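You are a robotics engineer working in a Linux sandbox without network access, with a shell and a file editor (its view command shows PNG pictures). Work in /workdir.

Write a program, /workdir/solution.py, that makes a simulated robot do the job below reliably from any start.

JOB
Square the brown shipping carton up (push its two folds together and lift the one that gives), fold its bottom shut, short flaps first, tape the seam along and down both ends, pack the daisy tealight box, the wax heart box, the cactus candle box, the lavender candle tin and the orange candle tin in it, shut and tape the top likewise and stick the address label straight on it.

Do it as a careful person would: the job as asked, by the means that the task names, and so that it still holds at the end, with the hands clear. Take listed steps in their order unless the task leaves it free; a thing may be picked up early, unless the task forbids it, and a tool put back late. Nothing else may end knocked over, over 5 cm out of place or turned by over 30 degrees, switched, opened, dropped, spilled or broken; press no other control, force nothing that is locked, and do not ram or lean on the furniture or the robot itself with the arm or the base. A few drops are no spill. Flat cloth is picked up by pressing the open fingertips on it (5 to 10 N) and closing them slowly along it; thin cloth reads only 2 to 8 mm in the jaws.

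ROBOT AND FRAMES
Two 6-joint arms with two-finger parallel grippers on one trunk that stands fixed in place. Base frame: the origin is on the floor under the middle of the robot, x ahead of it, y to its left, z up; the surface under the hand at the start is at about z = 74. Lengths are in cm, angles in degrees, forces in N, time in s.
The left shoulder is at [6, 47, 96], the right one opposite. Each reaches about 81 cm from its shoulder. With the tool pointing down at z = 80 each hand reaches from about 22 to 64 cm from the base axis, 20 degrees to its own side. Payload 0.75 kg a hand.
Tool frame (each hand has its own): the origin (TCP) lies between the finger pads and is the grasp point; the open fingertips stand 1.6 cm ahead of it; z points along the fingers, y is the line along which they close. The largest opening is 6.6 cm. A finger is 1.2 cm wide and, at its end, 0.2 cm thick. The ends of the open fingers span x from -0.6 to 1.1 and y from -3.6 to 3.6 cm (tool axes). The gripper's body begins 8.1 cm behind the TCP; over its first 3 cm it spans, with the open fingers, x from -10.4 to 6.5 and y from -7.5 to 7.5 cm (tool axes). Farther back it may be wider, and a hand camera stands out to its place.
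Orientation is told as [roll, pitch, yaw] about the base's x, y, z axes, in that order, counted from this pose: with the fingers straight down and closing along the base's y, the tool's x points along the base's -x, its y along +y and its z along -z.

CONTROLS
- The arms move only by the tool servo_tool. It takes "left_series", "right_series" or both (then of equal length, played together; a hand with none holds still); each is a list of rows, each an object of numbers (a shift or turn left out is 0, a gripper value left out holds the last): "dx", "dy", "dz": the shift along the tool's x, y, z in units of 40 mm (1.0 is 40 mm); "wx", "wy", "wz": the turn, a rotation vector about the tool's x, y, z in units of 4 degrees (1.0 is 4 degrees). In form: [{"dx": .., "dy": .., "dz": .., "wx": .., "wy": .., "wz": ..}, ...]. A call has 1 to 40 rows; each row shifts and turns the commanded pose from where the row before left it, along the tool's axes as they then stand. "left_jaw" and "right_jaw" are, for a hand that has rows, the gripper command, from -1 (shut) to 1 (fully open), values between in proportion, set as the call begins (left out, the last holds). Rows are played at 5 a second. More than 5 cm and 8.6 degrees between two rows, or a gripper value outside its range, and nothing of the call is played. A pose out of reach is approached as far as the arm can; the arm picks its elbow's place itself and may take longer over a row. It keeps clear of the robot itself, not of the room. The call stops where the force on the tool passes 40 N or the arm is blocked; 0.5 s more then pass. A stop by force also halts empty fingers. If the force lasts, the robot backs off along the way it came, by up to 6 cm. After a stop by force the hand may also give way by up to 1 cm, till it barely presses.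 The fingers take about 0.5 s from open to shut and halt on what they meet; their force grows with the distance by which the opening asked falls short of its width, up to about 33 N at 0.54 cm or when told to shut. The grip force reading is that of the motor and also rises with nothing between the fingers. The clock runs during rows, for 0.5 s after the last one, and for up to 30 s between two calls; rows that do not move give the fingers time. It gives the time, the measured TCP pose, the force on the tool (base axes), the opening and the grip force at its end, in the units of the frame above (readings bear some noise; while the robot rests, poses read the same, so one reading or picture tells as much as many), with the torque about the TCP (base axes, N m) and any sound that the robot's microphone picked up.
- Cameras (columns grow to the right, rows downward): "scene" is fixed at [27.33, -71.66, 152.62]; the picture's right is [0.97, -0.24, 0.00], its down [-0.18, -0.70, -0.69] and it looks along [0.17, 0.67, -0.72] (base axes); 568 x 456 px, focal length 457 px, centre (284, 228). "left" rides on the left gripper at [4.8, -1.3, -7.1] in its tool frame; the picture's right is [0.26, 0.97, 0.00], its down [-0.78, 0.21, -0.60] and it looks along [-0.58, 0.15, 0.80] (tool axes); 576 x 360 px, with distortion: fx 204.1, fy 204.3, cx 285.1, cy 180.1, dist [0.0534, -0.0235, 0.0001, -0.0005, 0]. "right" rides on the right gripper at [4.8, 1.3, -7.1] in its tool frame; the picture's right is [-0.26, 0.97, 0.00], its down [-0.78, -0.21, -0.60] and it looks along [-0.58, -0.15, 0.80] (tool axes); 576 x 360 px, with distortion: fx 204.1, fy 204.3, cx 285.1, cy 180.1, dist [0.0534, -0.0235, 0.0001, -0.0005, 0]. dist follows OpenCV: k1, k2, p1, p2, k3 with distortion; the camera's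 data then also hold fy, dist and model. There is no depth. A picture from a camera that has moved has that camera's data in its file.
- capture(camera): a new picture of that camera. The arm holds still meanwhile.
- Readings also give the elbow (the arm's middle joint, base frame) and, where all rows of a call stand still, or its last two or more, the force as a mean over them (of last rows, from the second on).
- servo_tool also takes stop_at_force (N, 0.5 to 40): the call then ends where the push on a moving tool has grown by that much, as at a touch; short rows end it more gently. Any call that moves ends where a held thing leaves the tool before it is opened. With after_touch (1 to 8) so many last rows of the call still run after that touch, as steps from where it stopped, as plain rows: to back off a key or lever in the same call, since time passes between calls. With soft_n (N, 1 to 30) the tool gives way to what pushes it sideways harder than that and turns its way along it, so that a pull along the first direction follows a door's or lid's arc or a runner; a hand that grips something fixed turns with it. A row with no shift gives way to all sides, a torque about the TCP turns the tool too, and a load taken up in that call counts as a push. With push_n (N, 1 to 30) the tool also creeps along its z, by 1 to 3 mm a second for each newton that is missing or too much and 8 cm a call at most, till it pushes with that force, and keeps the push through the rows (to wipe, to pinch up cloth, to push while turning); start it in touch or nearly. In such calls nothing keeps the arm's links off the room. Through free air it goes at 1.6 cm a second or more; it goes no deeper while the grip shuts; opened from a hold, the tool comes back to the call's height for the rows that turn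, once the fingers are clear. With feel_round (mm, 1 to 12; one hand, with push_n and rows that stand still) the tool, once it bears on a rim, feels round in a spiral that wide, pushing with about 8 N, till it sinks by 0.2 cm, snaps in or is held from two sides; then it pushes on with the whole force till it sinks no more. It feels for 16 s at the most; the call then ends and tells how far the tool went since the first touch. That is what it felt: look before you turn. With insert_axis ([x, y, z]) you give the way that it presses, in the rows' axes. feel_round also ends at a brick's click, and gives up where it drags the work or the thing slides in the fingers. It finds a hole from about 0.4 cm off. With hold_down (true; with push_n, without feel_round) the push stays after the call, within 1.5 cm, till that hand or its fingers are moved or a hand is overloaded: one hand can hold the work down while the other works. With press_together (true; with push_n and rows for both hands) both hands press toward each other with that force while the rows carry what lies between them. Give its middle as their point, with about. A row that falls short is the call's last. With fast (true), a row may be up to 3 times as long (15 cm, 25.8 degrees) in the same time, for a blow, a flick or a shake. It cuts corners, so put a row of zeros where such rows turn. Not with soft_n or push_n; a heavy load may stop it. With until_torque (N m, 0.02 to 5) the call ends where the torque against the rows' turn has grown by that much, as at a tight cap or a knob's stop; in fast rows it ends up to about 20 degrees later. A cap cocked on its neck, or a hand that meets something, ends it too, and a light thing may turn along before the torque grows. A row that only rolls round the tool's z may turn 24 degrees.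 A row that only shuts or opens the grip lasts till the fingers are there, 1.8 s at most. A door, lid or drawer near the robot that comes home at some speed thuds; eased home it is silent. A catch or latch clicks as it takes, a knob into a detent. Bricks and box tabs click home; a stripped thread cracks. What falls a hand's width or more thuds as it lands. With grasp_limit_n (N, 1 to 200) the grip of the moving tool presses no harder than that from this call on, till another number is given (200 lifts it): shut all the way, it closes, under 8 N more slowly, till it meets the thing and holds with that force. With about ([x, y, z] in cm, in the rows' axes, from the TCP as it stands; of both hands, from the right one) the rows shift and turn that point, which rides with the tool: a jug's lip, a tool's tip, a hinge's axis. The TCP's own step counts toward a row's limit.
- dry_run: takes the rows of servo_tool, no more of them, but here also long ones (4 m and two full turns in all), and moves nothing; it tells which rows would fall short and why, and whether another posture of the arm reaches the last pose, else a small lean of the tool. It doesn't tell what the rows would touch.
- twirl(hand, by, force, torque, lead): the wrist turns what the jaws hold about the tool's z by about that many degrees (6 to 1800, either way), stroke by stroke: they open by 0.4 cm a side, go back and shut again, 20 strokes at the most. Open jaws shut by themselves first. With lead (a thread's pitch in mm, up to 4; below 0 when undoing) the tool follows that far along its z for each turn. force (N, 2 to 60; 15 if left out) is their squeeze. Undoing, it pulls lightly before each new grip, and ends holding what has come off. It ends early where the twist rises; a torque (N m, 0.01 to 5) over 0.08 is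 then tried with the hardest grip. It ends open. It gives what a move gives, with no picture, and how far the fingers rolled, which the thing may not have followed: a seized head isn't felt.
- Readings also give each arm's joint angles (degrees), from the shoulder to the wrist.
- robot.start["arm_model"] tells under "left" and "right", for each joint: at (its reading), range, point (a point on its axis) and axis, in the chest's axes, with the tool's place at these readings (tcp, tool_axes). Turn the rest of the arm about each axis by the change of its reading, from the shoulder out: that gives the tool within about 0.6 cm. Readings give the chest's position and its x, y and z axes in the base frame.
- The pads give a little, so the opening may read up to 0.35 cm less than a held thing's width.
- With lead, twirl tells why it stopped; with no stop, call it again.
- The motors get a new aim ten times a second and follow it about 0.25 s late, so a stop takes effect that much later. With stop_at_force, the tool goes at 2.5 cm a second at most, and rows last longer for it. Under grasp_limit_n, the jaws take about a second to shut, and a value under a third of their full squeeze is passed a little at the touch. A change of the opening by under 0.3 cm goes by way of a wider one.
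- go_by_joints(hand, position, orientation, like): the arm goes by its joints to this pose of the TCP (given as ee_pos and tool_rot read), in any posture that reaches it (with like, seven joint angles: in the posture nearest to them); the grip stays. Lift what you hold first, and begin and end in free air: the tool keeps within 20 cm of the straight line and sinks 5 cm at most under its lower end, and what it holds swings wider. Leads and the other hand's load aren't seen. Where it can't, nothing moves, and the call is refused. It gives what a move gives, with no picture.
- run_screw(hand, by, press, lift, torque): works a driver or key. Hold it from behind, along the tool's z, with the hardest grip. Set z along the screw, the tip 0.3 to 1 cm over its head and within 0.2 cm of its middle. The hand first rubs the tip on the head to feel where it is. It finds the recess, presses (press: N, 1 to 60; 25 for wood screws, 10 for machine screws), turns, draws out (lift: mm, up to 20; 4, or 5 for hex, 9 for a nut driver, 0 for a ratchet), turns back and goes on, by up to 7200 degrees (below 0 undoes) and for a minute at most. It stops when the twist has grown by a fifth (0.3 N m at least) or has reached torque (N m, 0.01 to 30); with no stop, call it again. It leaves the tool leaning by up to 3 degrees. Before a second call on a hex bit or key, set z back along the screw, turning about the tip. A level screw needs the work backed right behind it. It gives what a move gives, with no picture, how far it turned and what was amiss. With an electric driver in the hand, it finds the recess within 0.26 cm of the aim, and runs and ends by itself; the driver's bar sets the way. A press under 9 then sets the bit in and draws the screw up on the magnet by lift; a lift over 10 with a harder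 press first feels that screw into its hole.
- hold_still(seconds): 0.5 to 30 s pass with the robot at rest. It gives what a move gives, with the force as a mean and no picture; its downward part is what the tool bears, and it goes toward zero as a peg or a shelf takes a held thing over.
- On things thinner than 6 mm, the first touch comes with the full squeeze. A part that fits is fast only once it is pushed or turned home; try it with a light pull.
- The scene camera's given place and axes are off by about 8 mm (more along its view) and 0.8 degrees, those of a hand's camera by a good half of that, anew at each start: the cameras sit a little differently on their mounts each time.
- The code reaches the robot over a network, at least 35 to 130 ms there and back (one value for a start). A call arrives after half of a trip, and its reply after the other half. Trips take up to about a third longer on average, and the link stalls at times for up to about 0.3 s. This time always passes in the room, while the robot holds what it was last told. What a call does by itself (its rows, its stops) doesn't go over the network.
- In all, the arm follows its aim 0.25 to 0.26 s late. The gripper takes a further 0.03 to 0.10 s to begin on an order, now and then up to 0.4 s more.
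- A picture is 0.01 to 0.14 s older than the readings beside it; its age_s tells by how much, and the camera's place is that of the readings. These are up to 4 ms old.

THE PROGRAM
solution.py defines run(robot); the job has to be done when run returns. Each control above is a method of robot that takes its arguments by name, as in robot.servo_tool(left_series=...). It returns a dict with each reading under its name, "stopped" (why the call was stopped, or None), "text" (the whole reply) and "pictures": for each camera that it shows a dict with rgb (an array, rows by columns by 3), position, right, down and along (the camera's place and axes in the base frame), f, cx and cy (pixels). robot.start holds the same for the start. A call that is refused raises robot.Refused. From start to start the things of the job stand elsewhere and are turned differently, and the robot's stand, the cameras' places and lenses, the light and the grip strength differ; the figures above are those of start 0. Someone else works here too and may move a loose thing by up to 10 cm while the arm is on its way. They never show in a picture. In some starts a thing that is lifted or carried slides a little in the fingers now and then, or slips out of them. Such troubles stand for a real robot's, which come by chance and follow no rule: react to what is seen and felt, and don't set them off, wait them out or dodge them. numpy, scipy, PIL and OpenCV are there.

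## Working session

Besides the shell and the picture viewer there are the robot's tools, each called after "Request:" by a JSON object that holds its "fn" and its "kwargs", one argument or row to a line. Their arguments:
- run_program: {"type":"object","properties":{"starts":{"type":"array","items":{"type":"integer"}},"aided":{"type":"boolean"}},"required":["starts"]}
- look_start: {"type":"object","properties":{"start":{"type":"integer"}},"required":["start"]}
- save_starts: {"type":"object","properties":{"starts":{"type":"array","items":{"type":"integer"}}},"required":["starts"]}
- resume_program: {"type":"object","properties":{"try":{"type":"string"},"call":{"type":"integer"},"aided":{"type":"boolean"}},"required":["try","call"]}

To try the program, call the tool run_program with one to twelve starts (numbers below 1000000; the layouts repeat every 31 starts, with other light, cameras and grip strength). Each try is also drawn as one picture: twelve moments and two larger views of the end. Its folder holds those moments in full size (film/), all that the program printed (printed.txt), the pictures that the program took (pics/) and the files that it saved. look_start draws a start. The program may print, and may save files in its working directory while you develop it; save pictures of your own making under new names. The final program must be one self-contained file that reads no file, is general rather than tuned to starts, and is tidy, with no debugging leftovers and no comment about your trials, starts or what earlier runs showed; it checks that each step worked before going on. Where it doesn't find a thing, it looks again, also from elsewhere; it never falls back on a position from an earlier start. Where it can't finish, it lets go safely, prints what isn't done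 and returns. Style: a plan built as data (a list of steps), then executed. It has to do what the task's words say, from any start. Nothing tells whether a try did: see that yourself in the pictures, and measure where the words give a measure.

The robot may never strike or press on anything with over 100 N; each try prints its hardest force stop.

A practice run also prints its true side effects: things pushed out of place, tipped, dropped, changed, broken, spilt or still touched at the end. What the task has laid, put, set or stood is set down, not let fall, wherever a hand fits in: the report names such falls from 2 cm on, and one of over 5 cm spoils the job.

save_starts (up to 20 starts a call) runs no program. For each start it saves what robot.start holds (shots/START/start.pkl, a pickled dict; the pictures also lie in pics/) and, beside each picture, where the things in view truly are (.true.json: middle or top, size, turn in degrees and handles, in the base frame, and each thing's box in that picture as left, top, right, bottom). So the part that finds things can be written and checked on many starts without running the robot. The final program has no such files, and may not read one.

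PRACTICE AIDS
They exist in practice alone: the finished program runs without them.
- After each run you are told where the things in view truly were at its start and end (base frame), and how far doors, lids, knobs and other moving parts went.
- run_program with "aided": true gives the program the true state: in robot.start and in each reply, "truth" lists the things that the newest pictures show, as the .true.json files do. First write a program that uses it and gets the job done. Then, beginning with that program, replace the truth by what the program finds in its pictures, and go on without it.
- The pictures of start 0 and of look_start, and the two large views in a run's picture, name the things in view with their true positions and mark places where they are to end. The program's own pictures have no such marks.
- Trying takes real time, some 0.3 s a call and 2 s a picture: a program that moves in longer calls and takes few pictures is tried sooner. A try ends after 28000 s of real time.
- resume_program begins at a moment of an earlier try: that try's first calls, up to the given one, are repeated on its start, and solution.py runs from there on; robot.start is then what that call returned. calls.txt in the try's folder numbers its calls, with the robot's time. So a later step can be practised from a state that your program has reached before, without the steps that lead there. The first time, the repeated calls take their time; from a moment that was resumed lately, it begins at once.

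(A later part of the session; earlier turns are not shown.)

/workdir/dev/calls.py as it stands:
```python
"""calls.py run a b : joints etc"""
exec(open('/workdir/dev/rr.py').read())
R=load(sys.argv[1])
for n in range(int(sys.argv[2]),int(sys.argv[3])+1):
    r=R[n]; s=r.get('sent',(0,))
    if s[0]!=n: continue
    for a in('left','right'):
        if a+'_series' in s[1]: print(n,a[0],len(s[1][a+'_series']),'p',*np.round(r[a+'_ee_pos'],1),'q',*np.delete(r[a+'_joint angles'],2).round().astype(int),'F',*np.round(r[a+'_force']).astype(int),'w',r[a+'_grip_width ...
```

Request:
{"fn": "run_program", "kwargs": {
  "starts": [94,104,105,106,107,108,109,110],
  "aided": true
}}

```text
start 94: the program ran to its end; ended at 1436 s after 698 calls; force stops 0; side effects: none; picture: runs/092_start94/film.png
truly, at the start (base frame, cm): brown shipping carton middle [44.2, -13.5, 74.2], turned -72.0 degrees; daisy tealight box middle [40.8, 21.3, 75.2], turned 110.0 degrees; brown shipping carton inside top [40.0, -14.9, 82.8], turned -72.0 degrees; wax heart box middle [30.5, 24.0, 75.3], turned 120.0 degrees; cactus candle box middle [30.5, 8.7, 76.0], turned -74.0 degrees; lavender candle tin middle [41.4, 10.2, 75.9], turned -99.0 degrees; orange candle tin middle [53.1, 23.5, 75.9], turned 91.0 degrees; address label middle [54.3, 11.8, 81.5], turned -83.0 degrees; brown shipping carton left bottom flap middle [34.6, -13.0, 74.9], turned to 0.0 degrees (shut 90.0, open 0.0); brown shipping carton front bottom flap middle [35.3, -16.4, 74.2], turned to 0.0 degrees (shut 90.0, open 0.0); brown shipping carton left wall middle [43.1, -10.2, 74.9], turned to 2.0 degrees (shut 90.0, open 0.0); brown shipping carton left top flap middle [51.7, -7.4, 74.9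], turned to 0.0 degrees (shut 90.0, open 0.0); brown shipping carton back bottom flap middle [40.6, -32.6, 75.2], turned to 0.0 degrees (shut 90.0, open 0.0); brown shipping carton front top flap middle [53.2, -10.6, 74.2], turned to 0.0 degrees (shut 90.0, open 0.0); brown shipping carton back wall middle [49.5, -29.7, 75.2], turned to 178.0 degrees (shut 90.0, open 0.0); label feeder middle [56.9, 12.1, 77.7], turned -83.0 degrees
truly, at the end (base frame, cm): brown shipping carton middle [47.0, -11.7, 79.2], turned -49.0 degrees; address label middle [36.1, -18.4, 84.5], turned -139.0 degrees; brown shipping carton back top flap middle [37.1, -20.2, 84.3], turned to 90.3 degrees (shut 90.0, open 0.0); brown shipping carton left top flap middle [35.2, -11.5, 83.9], turned to 90.0 degrees (shut 90.0, open 0.0); brown shipping carton back wall middle [33.9, -23.1, 79.2], turned to 89.7 degrees (shut 90.0, open 0.0); brown shipping carton front top flap middle [43.7, -14.5, 84.3], turned to 90.2 degrees (shut 90.0, open 0.0); brown shipping carton left wall middle [32.4, -8.2, 79.2], turned to 90.3 degrees (shut 90.0, open 0.0); brown shipping carton right top flap middle [45.6, -23.2, 83.9], turned to 90.0 degrees (shut 90.0, open 0.0); brown shipping carton right wall middle [48.5, -26.5, 79.2], turned to 90.3 degrees (shut 90.0, open 0.0)
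truly, parts that move: brown shipping carton left bottom flap turns from 90 (shut) to 0 (open) degrees: 0 at the start, 0 to 148.2 on the way, 89.7 at the end; brown shipping carton front bottom flap turns from 90 (shut) to 0 (open) degrees: 0 at the start, 0 to 90.5 on the way, 90 at the end; brown shipping carton left wall turns from 90 (shut) to 0 (open) degrees: 2 at the start, 2 to 135 on the way, 90.3 at the end; brown shipping carton left top flap turns from 90 (shut) to 0 (open) degrees: 0 at the start, 0 to 141.6 on the way, 90 at the end; brown shipping carton back bottom flap turns from 90 (shut) to 0 (open) degrees: 0 at the start, 0 to 90.5 on the way, 90 at the end; brown shipping carton front top flap turns from 90 (shut) to 0 (open) degrees: 0 at the start, -83.1 to 90.3 on the way, 90.2 at the end; brown shipping carton back wall turns from 90 (shut) to 0 (open) degrees: 178 at the start, 45 to 178 on the way, 89.7 at the end; brown shipping carton right bottom flap turns from 90 (shut) to 0 (open) degrees: -0 at the start, -0 to 154.8 on the way, 89.7 at the end

start 104: the program ran to its end; ended at 1364 s after 668 calls; force stops 0; side effects: none; picture: runs/092_start104/film.png
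truly, at the start (base frame, cm): daisy tealight box middle [42.2, 21.9, 75.2], turned -75.0 degrees; brown shipping carton inside top [37.3, -12.0, 82.8], turned -84.0 degrees; wax heart box middle [33.7, 25.1, 75.3], turned -82.0 degrees; cactus candle box middle [31.8, 11.5, 76.0], turned -38.0 degrees; lavender candle tin middle [46.2, 9.4, 75.9], turned -85.0 degrees; orange candle tin middle [59.5, 24.9, 75.9], turned 122.0 degrees; address label middle [57.1, 12.1, 81.5], turned -80.0 degrees; brown shipping carton left wall middle [41.4, -8.0, 74.9], turned to 2.0 degrees (shut 90.0, open 0.0); brown shipping carton left bottom flap middle [32.4, -8.9, 74.9], turned to 0.0 degrees (shut 90.0, open 0.0); brown shipping carton front bottom flap middle [32.4, -12.4, 74.2], turned to 0.0 degrees (shut 90.0, open 0.0); brown shipping carton left top flap middle [50.3, -7.2, 74.9], turned to 0.0 degrees (shut 90.0, open 0.0); brown shipping carton front top flap middle [51.1, -10.6, 74.2], turned to 0.0 degrees (shut 90.0, open 0.0); brown shipping carton back wall middle [43.4, -28.4, 75.2], turned to 178.0 degrees (shut 90.0, open 0.0); brown shipping carton back bottom flap middle [34.0, -29.3, 75.2], turned to 0.0 degrees (shut 90.0, open 0.0); brown shipping carton right wall middle [43.7, -32.0, 74.5], turned to 2.0 degrees (shut 90.0, open 0.0); brown shipping carton back top flap middle [52.7, -27.5, 75.2], turned to 0.0 degrees (shut 90.0, open 0.0)
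truly, at the end (base frame, cm): brown shipping carton middle [46.0, -11.9, 79.2], turned -49.0 degrees; address label middle [34.7, -18.6, 84.5], turned -139.0 degrees; brown shipping carton back top flap middle [36.1, -20.5, 84.3], turned to 90.2 degrees (shut 90.0, open 0.0); brown shipping carton right top flap middle [44.6, -23.5, 83.9], turned to 90.0 degrees (shut 90.0, open 0.0); brown shipping carton left top flap middle [34.2, -11.7, 83.9], turned to 90.0 degrees (shut 90.0, open 0.0); brown shipping carton back wall middle [32.9, -23.3, 79.2], turned to 90.0 degrees (shut 90.0, open 0.0); brown shipping carton front top flap middle [42.7, -14.7, 84.3], turned to 90.2 degrees (shut 90.0, open 0.0); brown shipping carton right wall middle [47.5, -26.7, 79.2], turned to 90.0 degrees (shut 90.0, open 0.0); brown shipping carton left wall middle [31.4, -8.4, 79.2], turned to 90.0 degrees (shut 90.0, open 0.0)
truly, parts that move: brown shipping carton left wall turns from 90 (shut) to 0 (open) degrees: 2 at the start, 2 to 135 on the way, 90 at the end; brown shipping carton left bottom flap turns from 90 (shut) to 0 (open) degrees: 0 at the start, 0 to 150.7 on the way, 89.7 at the end; brown shipping carton front bottom flap turns from 90 (shut) to 0 (open) degrees: 0 at the start, -1.4 to 90.5 on the way, 90 at the end; brown shipping carton left top flap turns from 90 (shut) to 0 (open) degrees: 0 at the start, 0 to 141.2 on the way, 90 at the end; brown shipping carton front top flap turns from 90 (shut) to 0 (open) degrees: 0 at the start, -85.7 to 90.3 on the way, 90.2 at the end; brown shipping carton back wall turns from 90 (shut) to 0 (open) degrees: 178 at the start, 45 to 178 on the way, 90 at the end; brown shipping carton back bottom flap turns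 from 90 (shut) to 0 (open) degrees: 0 at the start, -1.4 to 90.5 on the way, 90 at the end; brown shipping carton right wall turns from 90 (shut) to 0 (open) degrees: 2 at the start, 2 to 135 on the way, 90 at the end

start 105: the program ran to its end; ended at 1407 s after 706 calls; force stops 1, the hardest at 40 N; side effects: none; picture: runs/092_start105/film.png
truly, at the start (base frame, cm): brown shipping carton middle [44.7, -9.6, 74.2], turned -105.0 degrees; daisy tealight box middle [43.0, 14.9, 75.2], turned -172.0 degrees; brown shipping carton inside top [40.4, -8.4, 82.8], turned -105.0 degrees; wax heart box middle [32.3, 22.8, 75.3], turned -4.0 degrees; cactus candle box middle [32.9, 12.4, 76.0], turned -24.0 degrees; lavender candle tin middle [59.4, 24.7, 75.9], turned 23.0 degrees; orange candle tin middle [49.1, 26.1, 75.9], turned 106.0 degrees; address label middle [57.3, 11.5, 81.5], turned -84.0 degrees; brown shipping carton back bottom flap middle [31.2, -23.5, 75.2], turned to 0.0 degrees (shut 90.0, open 0.0); brown shipping carton front bottom flap middle [35.7, -7.1, 74.2], turned to 0.0 degrees (shut 90.0, open 0.0); brown shipping carton left bottom flap middle [37.0, -3.8, 74.9], turned to 0.0 degrees (shut 90.0, open 0.0); brown shipping carton back wall middle [40.3, -26.0, 75.2], turned to 178.0 degrees (shut 90.0, open 0.0); brown shipping carton right bottom flap middle [30.7, -27.0, 74.5], turned to -0.0 degrees (shut 90.0, open 0.0); brown shipping carton left wall middle [45.7, -6.2, 74.9], turned to 2.0 degrees (shut 90.0, open 0.0); brown shipping carton right wall middle [39.3, -29.4, 74.5], turned to 2.0 degrees (shut 90.0, open 0.0); brown shipping carton back top flap middle [49.3, -28.4, 75.2], turned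 to 0.0 degrees (shut 90.0, open 0.0)
truly, at the end (base frame, cm): brown shipping carton middle [46.8, -11.7, 79.2], turned -48.0 degrees; address label middle [36.0, -18.7, 84.5], turned -138.0 degrees; brown shipping carton back top flap middle [37.0, -20.3, 84.3], turned to 90.3 degrees (shut 90.0, open 0.0); brown shipping carton left top flap middle [35.0, -11.6, 83.9], turned to 90.0 degrees (shut 90.0, open 0.0); brown shipping carton back wall middle [33.7, -23.2, 79.2], turned to 89.8 degrees (shut 90.0, open 0.0); brown shipping carton front top flap middle [43.5, -14.6, 84.3], turned to 90.2 degrees (shut 90.0, open 0.0); brown shipping carton left wall middle [32.2, -8.4, 79.2], turned to 90.2 degrees (shut 90.0, open 0.0); brown shipping carton right top flap middle [45.5, -23.3, 83.9], turned to 90.0 degrees (shut 90.0, open 0.0); brown shipping carton right wall middle [48.3, -26.6, 79.2], turned to 90.2 degrees (shut 90.0, open 0.0)
truly, parts that move: brown shipping carton back bottom flap turns from 90 (shut) to 0 (open) degrees: 0 at the start, 0 to 90.5 on the way, 90 at the end; brown shipping carton front bottom flap turns from 90 (shut) to 0 (open) degrees: 0 at the start, 0 to 90.4 on the way, 90 at the end; brown shipping carton left bottom flap turns from 90 (shut) to 0 (open) degrees: 0 at the start, 0 to 150.9 on the way, 89.7 at the end; brown shipping carton back wall turns from 90 (shut) to 0 (open) degrees: 178 at the start, 45 to 178 on the way, 89.8 at the end; brown shipping carton right bottom flap turns from 90 (shut) to 0 (open) degrees: -0 at the start, -0 to 153.6 on the way, 89.7 at the end; brown shipping carton left wall turns from 90 (shut) to 0 (open) degrees: 2 at the start, 2 to 135 on the way, 90.2 at the end; brown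 shipping carton right wall turns from 90 (shut) to 0 (open) degrees: 2 at the start, 2 to 135 on the way, 90.2 at the end; brown shipping carton back top flap turns from 90 (shut) to 0 (open) degrees: 0 at the start, -92.6 to 90.3 on the way, 90.3 at the end

start 106: the program ran to its end; ended at 1363 s after 682 calls; force stops 0; side effects: none; picture: runs/092_start106/film.png
truly, at the start (base frame, cm): daisy tealight box middle [48.8, 23.9, 75.2], turned 166.0 degrees; brown shipping carton inside top [45.0, -12.7, 82.8], turned -97.0 degrees; wax heart box middle [30.3, 23.1, 75.3], turned -76.0 degrees; cactus candle box middle [40.4, 5.3, 76.0], turned 30.0 degrees; lavender candle tin middle [41.5, 14.6, 75.9], turned -127.0 degrees; orange candle tin middle [61.2, 24.4, 75.9], turned -178.0 degrees; address label middle [55.6, 11.6, 81.5], turned -120.0 degrees; brown shipping carton front bottom flap middle [40.1, -12.1, 74.2], turned to 0.0 degrees (shut 90.0, open 0.0); brown shipping carton left bottom flap middle [41.0, -8.7, 74.9], turned to 0.0 degrees (shut 90.0, open 0.0); brown shipping carton back bottom flap middle [37.9, -29.0, 75.2], turned to 0.0 degrees (shut 90.0, open 0.0); brown shipping carton right bottom flap middle [37.9, -32.5, 74.5], turned to -0.0 degrees (shut 90.0, open 0.0); brown shipping carton left wall middle [49.9, -9.8, 74.9], turned to 2.0 degrees (shut 90.0, open 0.0); brown shipping carton back wall middle [47.2, -30.2, 75.2], turned to 178.0 degrees (shut 90.0, open 0.0); label feeder middle [57.8, 10.3, 77.7], turned -120.0 degrees; brown shipping carton right wall middle [46.8, -33.7, 74.5], turned to 2.0 degrees (shut 90.0, open 0.0); brown shipping carton left top flap middle [58.8, -11.0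, 74.9], turned to 0.0 degrees (shut 90.0, open 0.0)
truly, at the end (base frame, cm): brown shipping carton middle [47.2, -11.7, 79.2], turned -50.0 degrees; address label middle [36.3, -18.5, 84.5], turned -140.0 degrees; brown shipping carton back top flap middle [37.2, -20.1, 84.3], turned to 90.2 degrees (shut 90.0, open 0.0); brown shipping carton left top flap middle [35.5, -11.2, 83.9], turned to 90.0 degrees (shut 90.0, open 0.0); brown shipping carton back wall middle [33.9, -22.9, 79.2], turned to 90.3 degrees (shut 90.0, open 0.0); brown shipping carton right top flap middle [45.6, -23.3, 83.9], turned to 90.0 degrees (shut 90.0, open 0.0); brown shipping carton front top flap middle [43.9, -14.4, 84.3], turned to 90.2 degrees (shut 90.0, open 0.0); brown shipping carton left wall middle [32.7, -8.0, 79.2], turned to 89.7 degrees (shut 90.0, open 0.0); brown shipping carton right wall middle [48.4, -26.6, 79.2], turned to 89.7 degrees (shut 90.0, open 0.0)
truly, parts that move: brown shipping carton front bottom flap turns from 90 (shut) to 0 (open) degrees: 0 at the start, 0 to 90.6 on the way, 90 at the end; brown shipping carton left bottom flap turns from 90 (shut) to 0 (open) degrees: 0 at the start, 0 to 141.9 on the way, 89.7 at the end; brown shipping carton back bottom flap turns from 90 (shut) to 0 (open) degrees: 0 at the start, 0 to 90.5 on the way, 90 at the end; brown shipping carton right bottom flap turns from 90 (shut) to 0 (open) degrees: -0 at the start, -0 to 154.7 on the way, 89.7 at the end; brown shipping carton left wall turns from 90 (shut) to 0 (open) degrees: 2 at the start, 2 to 135 on the way, 89.7 at the end; brown shipping carton back wall turns from 90 (shut) to 0 (open) degrees: 178 at the start, 45 to 178 on the way, 90.3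 at the end; brown shipping carton right wall turns from 90 (shut) to 0 (open) degrees: 2 at the start, 2 to 135 on the way, 89.7 at the end; brown shipping carton left top flap turns from 90 (shut) to 0 (open) degrees: 0 at the start, 0 to 141.6 on the way, 90 at the end

start 107: the program ran to its end; ended at 1280 s after 641 calls; force stops 0; side effects: none; picture: runs/092_start107/film.png
truly, at the start (base frame, cm): brown shipping carton middle [49.8, -13.5, 74.2], turned -90.0 degrees; daisy tealight box middle [45.5, 15.8, 75.2], turned -99.0 degrees; brown shipping carton inside top [45.3, -13.5, 82.8], turned -90.0 degrees; wax heart box middle [35.3, 12.9, 75.3], turned -177.0 degrees; cactus candle box middle [36.2, 2.5, 76.0], turned 97.0 degrees; lavender candle tin middle [46.1, 6.7, 75.9], turned 81.0 degrees; orange candle tin middle [55.8, 20.7, 75.9], turned 57.0 degrees; address label middle [60.8, 8.0, 81.5], turned -90.0 degrees; brown shipping carton left bottom flap middle [40.8, -10.0, 74.9], turned to 0.0 degrees (shut 90.0, open 0.0); brown shipping carton front bottom flap middle [40.4, -13.5, 74.2], turned to 0.0 degrees (shut 90.0, open 0.0); brown shipping carton left wall middle [49.8, -10.0, 74.9], turned to 2.0 degrees (shut 90.0, open 0.0); brown shipping carton back bottom flap middle [40.4, -30.5, 75.2], turned to 0.0 degrees (shut 90.0, open 0.0); brown shipping carton back wall middle [49.8, -30.5, 75.2], turned to 178.0 degrees (shut 90.0, open 0.0); brown shipping carton left top flap middle [58.8, -10.0, 74.9], turned to 0.0 degrees (shut 90.0, open 0.0); brown shipping carton front top flap middle [59.2, -13.5, 74.2], turned to 0.0 degrees (shut 90.0, open 0.0); brown shipping carton back top flap middle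 [59.2, -30.5, 75.2], turned to 0.0 degrees (shut 90.0, open 0.0)
truly, at the end (base frame, cm): brown shipping carton middle [46.9, -10.8, 79.2], turned -49.0 degrees; address label middle [36.1, -17.6, 84.5], turned -140.0 degrees; brown shipping carton right top flap middle [45.5, -22.5, 83.9], turned to 90.0 degrees (shut 90.0, open 0.0); brown shipping carton back top flap middle [37.1, -19.4, 84.3], turned to 90.3 degrees (shut 90.0, open 0.0); red tape gun middle [50.9, -55.7, 76.9], turned 10.0 degrees; brown shipping carton right wall middle [48.4, -25.7, 79.2], turned to 89.7 degrees (shut 90.0, open 0.0); brown shipping carton back wall middle [33.9, -22.2, 79.2], turned to 90.3 degrees (shut 90.0, open 0.0); brown shipping carton front top flap middle [43.6, -13.6, 84.3], turned to 90.2 degrees (shut 90.0, open 0.0); brown shipping carton left top flap middle [35.2, -10.6, 83.9], turned to 90.0 degrees (shut 90.0, open 0.0)
truly, parts that move: brown shipping carton left bottom flap turns from 90 (shut) to 0 (open) degrees: 0 at the start, -0.2 to 147.3 on the way, 89.8 at the end; brown shipping carton front bottom flap turns from 90 (shut) to 0 (open) degrees: 0 at the start, -0.3 to 90.4 on the way, 90 at the end; brown shipping carton left wall turns from 90 (shut) to 0 (open) degrees: 2 at the start, 2 to 135 on the way, 89.7 at the end; brown shipping carton back bottom flap turns from 90 (shut) to 0 (open) degrees: 0 at the start, -0.6 to 90.4 on the way, 90 at the end; brown shipping carton back wall turns from 90 (shut) to 0 (open) degrees: 178 at the start, 45 to 178 on the way, 90.3 at the end; brown shipping carton left top flap turns from 90 (shut) to 0 (open) degrees: 0 at the start, 0 to 141.4 on the way, 90 at the end; brown shipping carton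 front top flap turns from 90 (shut) to 0 (open) degrees: 0 at the start, -86.8 to 90.3 on the way, 90.2 at the end; brown shipping carton back top flap turns from 90 (shut) to 0 (open) degrees: 0 at the start, -89 to 90.3 on the way, 90.3 at the end

start 108: the program ran to its end; ended at 1294 s after 638 calls; force stops 0; side effects: none; picture: runs/092_start108/film.png
truly, at the start (base frame, cm): brown shipping carton middle [44.8, -8.5, 74.2], turned -90.0 degrees; daisy tealight box middle [40.3, 22.0, 75.2], turned -87.0 degrees; brown shipping carton inside top [40.3, -8.5, 82.8], turned -90.0 degrees; wax heart box middle [60.1, 25.5, 75.3], turned 102.0 degrees; cactus candle box middle [29.1, 11.9, 76.0], turned 106.0 degrees; lavender candle tin middle [46.3, 12.2, 75.9], turned 54.0 degrees; orange candle tin middle [48.9, 26.7, 75.9], turned 84.0 degrees; address label middle [55.8, 13.0, 81.5], turned -90.0 degrees; brown shipping carton left bottom flap middle [35.8, -5.0, 74.9], turned to 0.0 degrees (shut 90.0, open 0.0); brown shipping carton front bottom flap middle [35.4, -8.5, 74.2], turned to 0.0 degrees (shut 90.0, open 0.0); brown shipping carton back bottom flap middle [35.4, -25.5, 75.2], turned to 0.0 degrees (shut 90.0, open 0.0); brown shipping carton left wall middle [44.8, -5.0, 74.9], turned to 2.0 degrees (shut 90.0, open 0.0); label feeder middle [58.4, 13.0, 77.7], turned -90.0 degrees; brown shipping carton right bottom flap middle [35.8, -29.0, 74.5], turned to -0.0 degrees (shut 90.0, open 0.0); brown shipping carton back wall middle [44.8, -25.5, 75.2], turned to 178.0 degrees (shut 90.0, open 0.0); brown shipping carton right wall middle [44.8, -29.0, 74.5], turned to 2.0 degrees (shut 90.0, open 0.0)
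truly, at the end (base frame, cm): brown shipping carton middle [47.1, -11.8, 79.2], turned -49.0 degrees; address label middle [36.5, -18.9, 84.5], turned -139.0 degrees; brown shipping carton back top flap middle [37.4, -20.5, 84.3], turned to 90.2 degrees (shut 90.0, open 0.0); brown shipping carton left top flap middle [35.5, -11.6, 83.9], turned to 90.0 degrees (shut 90.0, open 0.0); brown shipping carton back wall middle [34.2, -23.3, 79.2], turned to 90.4 degrees (shut 90.0, open 0.0); brown shipping carton right top flap middle [45.8, -23.5, 83.9], turned to 90.0 degrees (shut 90.0, open 0.0); brown shipping carton front top flap middle [43.9, -14.6, 84.3], turned to 90.2 degrees (shut 90.0, open 0.0); brown shipping carton left wall middle [32.6, -8.4, 79.2], turned to 89.6 degrees (shut 90.0, open 0.0); brown shipping carton right wall middle [48.7, -26.7, 79.2], turned to 89.6 degrees (shut 90.0, open 0.0)
truly, parts that move: brown shipping carton left bottom flap turns from 90 (shut) to 0 (open) degrees: 0 at the start, 0 to 150.3 on the way, 89.7 at the end; brown shipping carton front bottom flap turns from 90 (shut) to 0 (open) degrees: 0 at the start, 0 to 90.4 on the way, 90 at the end; brown shipping carton back bottom flap turns from 90 (shut) to 0 (open) degrees: 0 at the start, 0 to 90.3 on the way, 90 at the end; brown shipping carton left wall turns from 90 (shut) to 0 (open) degrees: 2 at the start, 2 to 135 on the way, 89.6 at the end; brown shipping carton right bottom flap turns from 90 (shut) to 0 (open) degrees: -0 at the start, -0 to 148.9 on the way, 89.8 at the end; brown shipping carton back wall turns from 90 (shut) to 0 (open) degrees: 178 at the start, 45 to 178 on the way, 90.4 at the end; brown shipping carton right wall turns from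 90 (shut) to 0 (open) degrees: 2 at the start, 2 to 135 on the way, 89.6 at the end; brown shipping carton left top flap turns from 90 (shut) to 0 (open) degrees: 0 at the start, 0 to 141.4 on the way, 90 at the end

start 109: the program ran to its end; ended at 1196 s after 589 calls; force stops 0; side effects: none; picture: runs/092_start109/film.png
truly, at the start (base frame, cm): brown shipping carton middle [43.1, -10.6, 74.2], turned -102.0 degrees; daisy tealight box middle [43.9, 22.5, 75.2], turned -90.0 degrees; brown shipping carton inside top [38.8, -9.7, 82.8], turned -102.0 degrees; wax heart box middle [33.4, 26.7, 75.3], turned 156.0 degrees; cactus candle box middle [30.9, 10.1, 76.0], turned 18.0 degrees; lavender candle tin middle [41.1, 10.5, 75.9], turned -111.0 degrees; orange candle tin middle [56.0, 25.2, 75.9], turned -103.0 degrees; address label middle [59.6, 12.0, 81.5], turned -98.0 degrees; brown shipping carton front bottom flap middle [34.0, -8.6, 74.2], turned to 0.0 degrees (shut 90.0, open 0.0); brown shipping carton left bottom flap middle [35.1, -5.3, 74.9], turned to 0.0 degrees (shut 90.0, open 0.0); brown shipping carton back bottom flap middle [30.4, -25.3, 75.2], turned to 0.0 degrees (shut 90.0, open 0.0); brown shipping carton left wall middle [43.9, -7.1, 74.9], turned to 2.0 degrees (shut 90.0, open 0.0); brown shipping carton back wall middle [39.6, -27.2, 75.2], turned to 178.0 degrees (shut 90.0, open 0.0); brown shipping carton left top flap middle [52.7, -9.0, 74.9], turned to 0.0 degrees (shut 90.0, open 0.0); brown shipping carton front top flap middle [52.3, -12.5, 74.2], turned to 0.0 degrees (shut 90.0, open 0.0); brown shipping carton back top flap middle [48.8, -29.1, 75.2], turned to 0.0 degrees (shut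 90.0, open 0.0)
truly, at the end (base frame, cm): brown shipping carton middle [54.1, -31.8, 79.2], turned -77.0 degrees; daisy tealight box middle [46.9, -24.6, 75.9], turned 9.0 degrees; brown shipping carton inside top [45.7, -33.9, 74.8], turned -77.0 degrees; wax heart box middle [50.6, -42.0, 76.0], turned -161.0 degrees; cactus candle box middle [50.8, -34.3, 76.6], turned 14.0 degrees; lavender candle tin middle [41.0, -36.8, 76.4], turned -7.0 degrees; orange candle tin middle [44.6, -32.6, 76.5], turned 2.0 degrees; address label middle [59.6, 12.0, 81.5], turned -98.0 degrees; label feeder middle [62.2, 11.6, 77.7], turned -98.0 degrees; brown shipping carton back top flap middle [34.1, -37.3, 87.0], turned to -51.8 degrees (shut 90.0, open 0.0); brown shipping carton right top flap middle [48.6, -46.0, 88.2], turned to 0.0 degrees (shut 90.0, open 0.0); brown shipping carton left top flap middle [42.9, -22.4, 88.2], turned to 1.5 degrees (shut 90.0, open 0.0); brown shipping carton right wall middle [48.6, -46.0, 79.2], turned to 87.9 degrees (shut 90.0, open 0.0); brown shipping carton front top flap middle [57.2, -31.1, 87.2], turned to -47.7 degrees (shut 90.0, open 0.0); brown shipping carton right bottom flap middle [47.5, -41.9, 74.5], turned to 89.8 degrees (shut 90.0, open 0.0); brown shipping carton back bottom flap middle [41.6, -35.5, 74.2], turned to 90.0 degrees (shut 90.0, open 0.0)
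truly, parts that move: brown shipping carton front bottom flap turns from 90 (shut) to 0 (open) degrees: 0 at the start, -0.8 to 90.3 on the way, 90.1 at the end; brown shipping carton left bottom flap turns from 90 (shut) to 0 (open) degrees: 0 at the start, 0 to 146.7 on the way, 89.8 at the end; brown shipping carton back bottom flap turns from 90 (shut) to 0 (open) degrees: 0 at the start, -1.4 to 90.3 on the way, 90 at the end; brown shipping carton left wall turns from 90 (shut) to 0 (open) degrees: 2 at the start, 2 to 135 on the way, 87.9 at the end; brown shipping carton back wall turns from 90 (shut) to 0 (open) degrees: 178 at the start, 45 to 178 on the way, 92.1 at the end; brown shipping carton left top flap turns from 90 (shut) to 0 (open) degrees: 0 at the start, 0 to 1.5 on the way, 1.5 at the end; brown shipping carton front top flap turns from 90 (shut) to 0 (open) degrees: 0 at the start, -85.3 to 6.4 on the way, -47.7 at the end; brown shipping carton back top flap turns from 90 (shut) to 0 (open) degrees: 0 at the start, -91.8 to 3.7 on the way, -51.8 at the end

start 110: the program ran to its end; ended at 1379 s after 675 calls; force stops 0; side effects: none; picture: runs/092_start110/film.png
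truly, at the start (base frame, cm): daisy tealight box middle [43.5, 16.8, 75.2], turned -81.0 degrees; brown shipping carton inside top [45.5, -16.2, 82.8], turned -97.0 degrees; wax heart box middle [33.4, 17.0, 75.3], turned 102.0 degrees; cactus candle box middle [39.7, 3.8, 76.0], turned -49.0 degrees; lavender candle tin middle [49.4, 2.4, 75.9], turned -31.0 degrees; orange candle tin middle [59.5, 19.1, 75.9], turned 134.0 degrees; address label middle [59.9, 7.6, 81.5], turned -90.0 degrees; brown shipping carton left bottom flap middle [41.5, -12.2, 74.9], turned to 0.0 degrees (shut 90.0, open 0.0); brown shipping carton front bottom flap middle [40.7, -15.6, 74.2], turned to 0.0 degrees (shut 90.0, open 0.0); brown shipping carton left wall middle [50.4, -13.3, 74.9], turned to 2.0 degrees (shut 90.0, open 0.0); brown shipping carton back bottom flap middle [38.7, -32.5, 75.2], turned to 0.0 degrees (shut 90.0, open 0.0); brown shipping carton right bottom flap middle [38.7, -36.1, 74.5], turned to -0.0 degrees (shut 90.0, open 0.0); brown shipping carton back wall middle [48.0, -33.6, 75.2], turned to 178.0 degrees (shut 90.0, open 0.0); brown shipping carton left top flap middle [59.3, -14.3, 74.9], turned to 0.0 degrees (shut 90.0, open 0.0); brown shipping carton front top flap middle [59.3, -17.8, 74.2], turned to 0.0 degrees (shut 90.0, open 0.0); label feeder middle [62.5, 7.6, 77.7], turned -90.0 degrees
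truly, at the end (base frame, cm): brown shipping carton middle [46.2, -12.1, 79.2], turned -49.0 degrees; address label middle [35.5, -18.8, 84.5], turned -138.0 degrees; brown shipping carton back top flap middle [36.4, -20.7, 84.3], turned to 90.3 degrees (shut 90.0, open 0.0); brown shipping carton right top flap middle [44.9, -23.7, 83.9], turned to 90.0 degrees (shut 90.0, open 0.0); brown shipping carton left top flap middle [34.5, -11.9, 83.9], turned to 90.0 degrees (shut 90.0, open 0.0); brown shipping carton back wall middle [33.2, -23.6, 79.2], turned to 90.0 degrees (shut 90.0, open 0.0); brown shipping carton front top flap middle [42.9, -14.9, 84.3], turned to 90.2 degrees (shut 90.0, open 0.0); brown shipping carton right wall middle [47.7, -27.0, 79.2], turned to 90.0 degrees (shut 90.0, open 0.0); brown shipping carton left wall middle [31.6, -8.7, 79.2], turned to 90.0 degrees (shut 90.0, open 0.0)
truly, parts that move: brown shipping carton left bottom flap turns from 90 (shut) to 0 (open) degrees: 0 at the start, 0 to 147.7 on the way, 89.7 at the end; brown shipping carton front bottom flap turns from 90 (shut) to 0 (open) degrees: 0 at the start, 0 to 90.6 on the way, 90 at the end; brown shipping carton left wall turns from 90 (shut) to 0 (open) degrees: 2 at the start, 2 to 135 on the way, 90 at the end; brown shipping carton back bottom flap turns from 90 (shut) to 0 (open) degrees: 0 at the start, 0 to 90.6 on the way, 90 at the end; brown shipping carton right bottom flap turns from 90 (shut) to 0 (open) degrees: -0 at the start, -0 to 154.9 on the way, 89.8 at the end; brown shipping carton back wall turns from 90 (shut) to 0 (open) degrees: 178 at the start, 45 to 178 on the way, 90 at the end; brown shipping carton left top flap turns from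 90 (shut) to 0 (open) degrees: 0 at the start, 0 to 141.6 on the way, 90 at the end; brown shipping carton front top flap turns from 90 (shut) to 0 (open) degrees: 0 at the start, -82.6 to 90.3 on the way, 90.2 at the end
```

```bash
cd /workdir; dev/tr 092 | cut -c1-220
```

```text
#### runs/092_start104
  [566 t=1151.5 step 21:]  TEXT 604 ['heard: snap, rip']
FINISHED
wall 1089 cpu 71
#### runs/092_start105
  [129 t=292.0 step 8:] #147 !!TROUBLE a move ended early: stopped in row 3 (right hand) tape_seam/settle/move/stroke/play d=[-0.1 -0.4 0] dyaw=1 tilt 90 lW 88 rW 88 B:91,92,54,53 T:?,?,?,?
FINISHED
wall 1169 cpu 80
#### runs/092_start106
FINISHED
wall 1133 cpu 74
#### runs/092_start107
  [542 t=1074.2 step 21:]  TEXT 580 ['heard: snap, rip']
FINISHED
wall 1067 cpu 66
#### runs/092_start108
  [538 t=1083.4 step 21:]  TEXT 577 ['heard: rip, snap, rip']
FINISHED
wall 1057 cpu 66
#### runs/092_start109
  [427 t=876.2 step 17:] #475 !!TROUBLE no clear way for the right arm pack/push_home/travel/route d=[0.8 -0.4 -0] dyaw=0 tilt 90 lW 88 B:90,?,90,? T:0,0,-48,-52
  [500 t=1018.7 step 18:] #512 !!TROUBLE the left arm does not reach [42 -21.3 81.2] (joints [64 72 42 -128 9 -143]) bring_to/carry/together/stroke/joints_for d=[1 -0.3 -0] dyaw=-1 tilt 90 lW 88 rW 88 B:90,90,?,90 T:2,0,
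  [500 t=1018.7 step 18:] #542 !!TROUBLE the left arm does not reach [41.9 -21.2 81.2] (joints [64 72 42 -129 9 -142]) bring_to/carry/together/stroke/joints_for d=[1 -0.4 -0] dyaw=-1 tilt 90 lW 88 rW 88 B:90,90,?,90 T:2,
  [500 t=1018.7 step 18:] #571 !!TROUBLE the left arm does not reach [41.9 -21.2 81.2] (joints [64 72 42 -129 9 -141]) bring_to/carry/together/stroke/joints_for d=[1 -0.4 -0] dyaw=-1 tilt 90 lW 88 rW 88 B:90,90,?,90 T:2,
FAILED bring the carton back to its working place
wall 923 cpu 75
#### runs/092_start110
  [574 t=1169.1 step 21:]  TEXT 611 ['heard: snap, rip']
FINISHED
wall 1125 cpu 75
#### runs/092_start94
FINISHED
wall 1140 cpu 80
```

```bash
cd /workdir && dev/sp 092_start109 200 515 "push\|packed\|TROUBLE\|mark\|truly\| in \|carry\|hold" | cut -c1-190 | tail -60; dev/sp 092_start105 129 160 | cut -c1-220; python3 dev/calls.py 092_start105 143 149 | cut -c1-250
```

```text
#129 straddled d=[-0.1 0.3 0] dyaw=0 tilt 90 lW 88 B:94,92,90,90 T:?,?,6,-4 lag [0.2 0 0] [0 0 0]
 state d=[-0.1 0.3 0] dyaw=0 tilt 90 lW 88 B:94,92,90,90 T:?,?,6,-4
== mark 129 t=292.0 cpu=16 next 8: tape the bottom
 gun tilt [35 -15] 0.8
 find tape g [38.4 -51.5] -12 [0.12 0.09 0.49] 0.94 1.0
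#137 hang [2.1 -0.1 -1.9] [1 -10 -0] 29.9
#138 hang [1.6 -0.1 -1.9] [1 13 -1] 15.5
#139 hang [1.7 -0.2 -1.9] [0 13 -1] 29.6
 carton 0 [39.8 -17.2] 133 0 [90 90 90 90] 0.08 0.85
 in hand [0.21 -0.02 -0.2 -0.27 -6.89 0.24]
#147 !!TROUBLE a move ended early: stopped in row 3 (right hand) tape_seam/settle/move/stroke/play d=[-0.1 -0.4 0] dyaw=1 tilt 90 lW 88 rW 88 B:91,92,
 carton 0 [39.8 -17] 133 0 [90 90 54 53] 0.05 0.81
 find tape g [41.1 -50.5] -26 [0.11 0.08 0.46] 0.98 1.0
 find label [57.3 11.7] 7 [0.04 0.04 0.41] 0.82 1.0
 find daisy [42.9 15.6] 8 [0.07 0.06 1.12] 0.79 1.0
 find wax he [32.2 23.1] -4 [0.09 0.09 1.8] 0.7 1.0
 find cactus [32.6 12.6] 67 [0.07 0.11 2] 0.74 1.0
 find lavend [59.4 24.9] 0 [0.05 0.03 0] 0.87 1.0
 find orange [43.2 24.3] 0 [0.08 0.1 0] 0.71 1.0
 carton 0 [40 -17.1] 135 0 [90 90 52 54] 0.04 0.79
 carry [40 -17] [(0.1, 30), (0.9, 40), (-2.0, 25), (1.3, 30), (1.5, 20), (-2.1, 25)] (1.5, 20) (1.5, 18)
 carton 0 [40 -16.9] 134 0 [90 90 49 54] 0.08 0.85
144 r 3 p 62.4 -40.8 91.8 q -12 52 57 66 87 -42 F -13 3 -5 w 2.2
145 r 23 p 56.7 -35.3 113.8 q -2 13 73 46 70 -44 F 11 -1 -3 w 2.2
146 l 10 p 35.0 -10.4 107.6 q 58 31 56 23 50 -41 F 2 -3 -4 w 6.59
148 r 30 p 43.2 -51.4 86.3 q 5 6 147 -132 30 -25 F 2 -1 2 w 2.2
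149 r 13 p 45.3 -51.8 78.9 q 0 20 137 -138 21 -21 F -19 2 32 w 2.18
```

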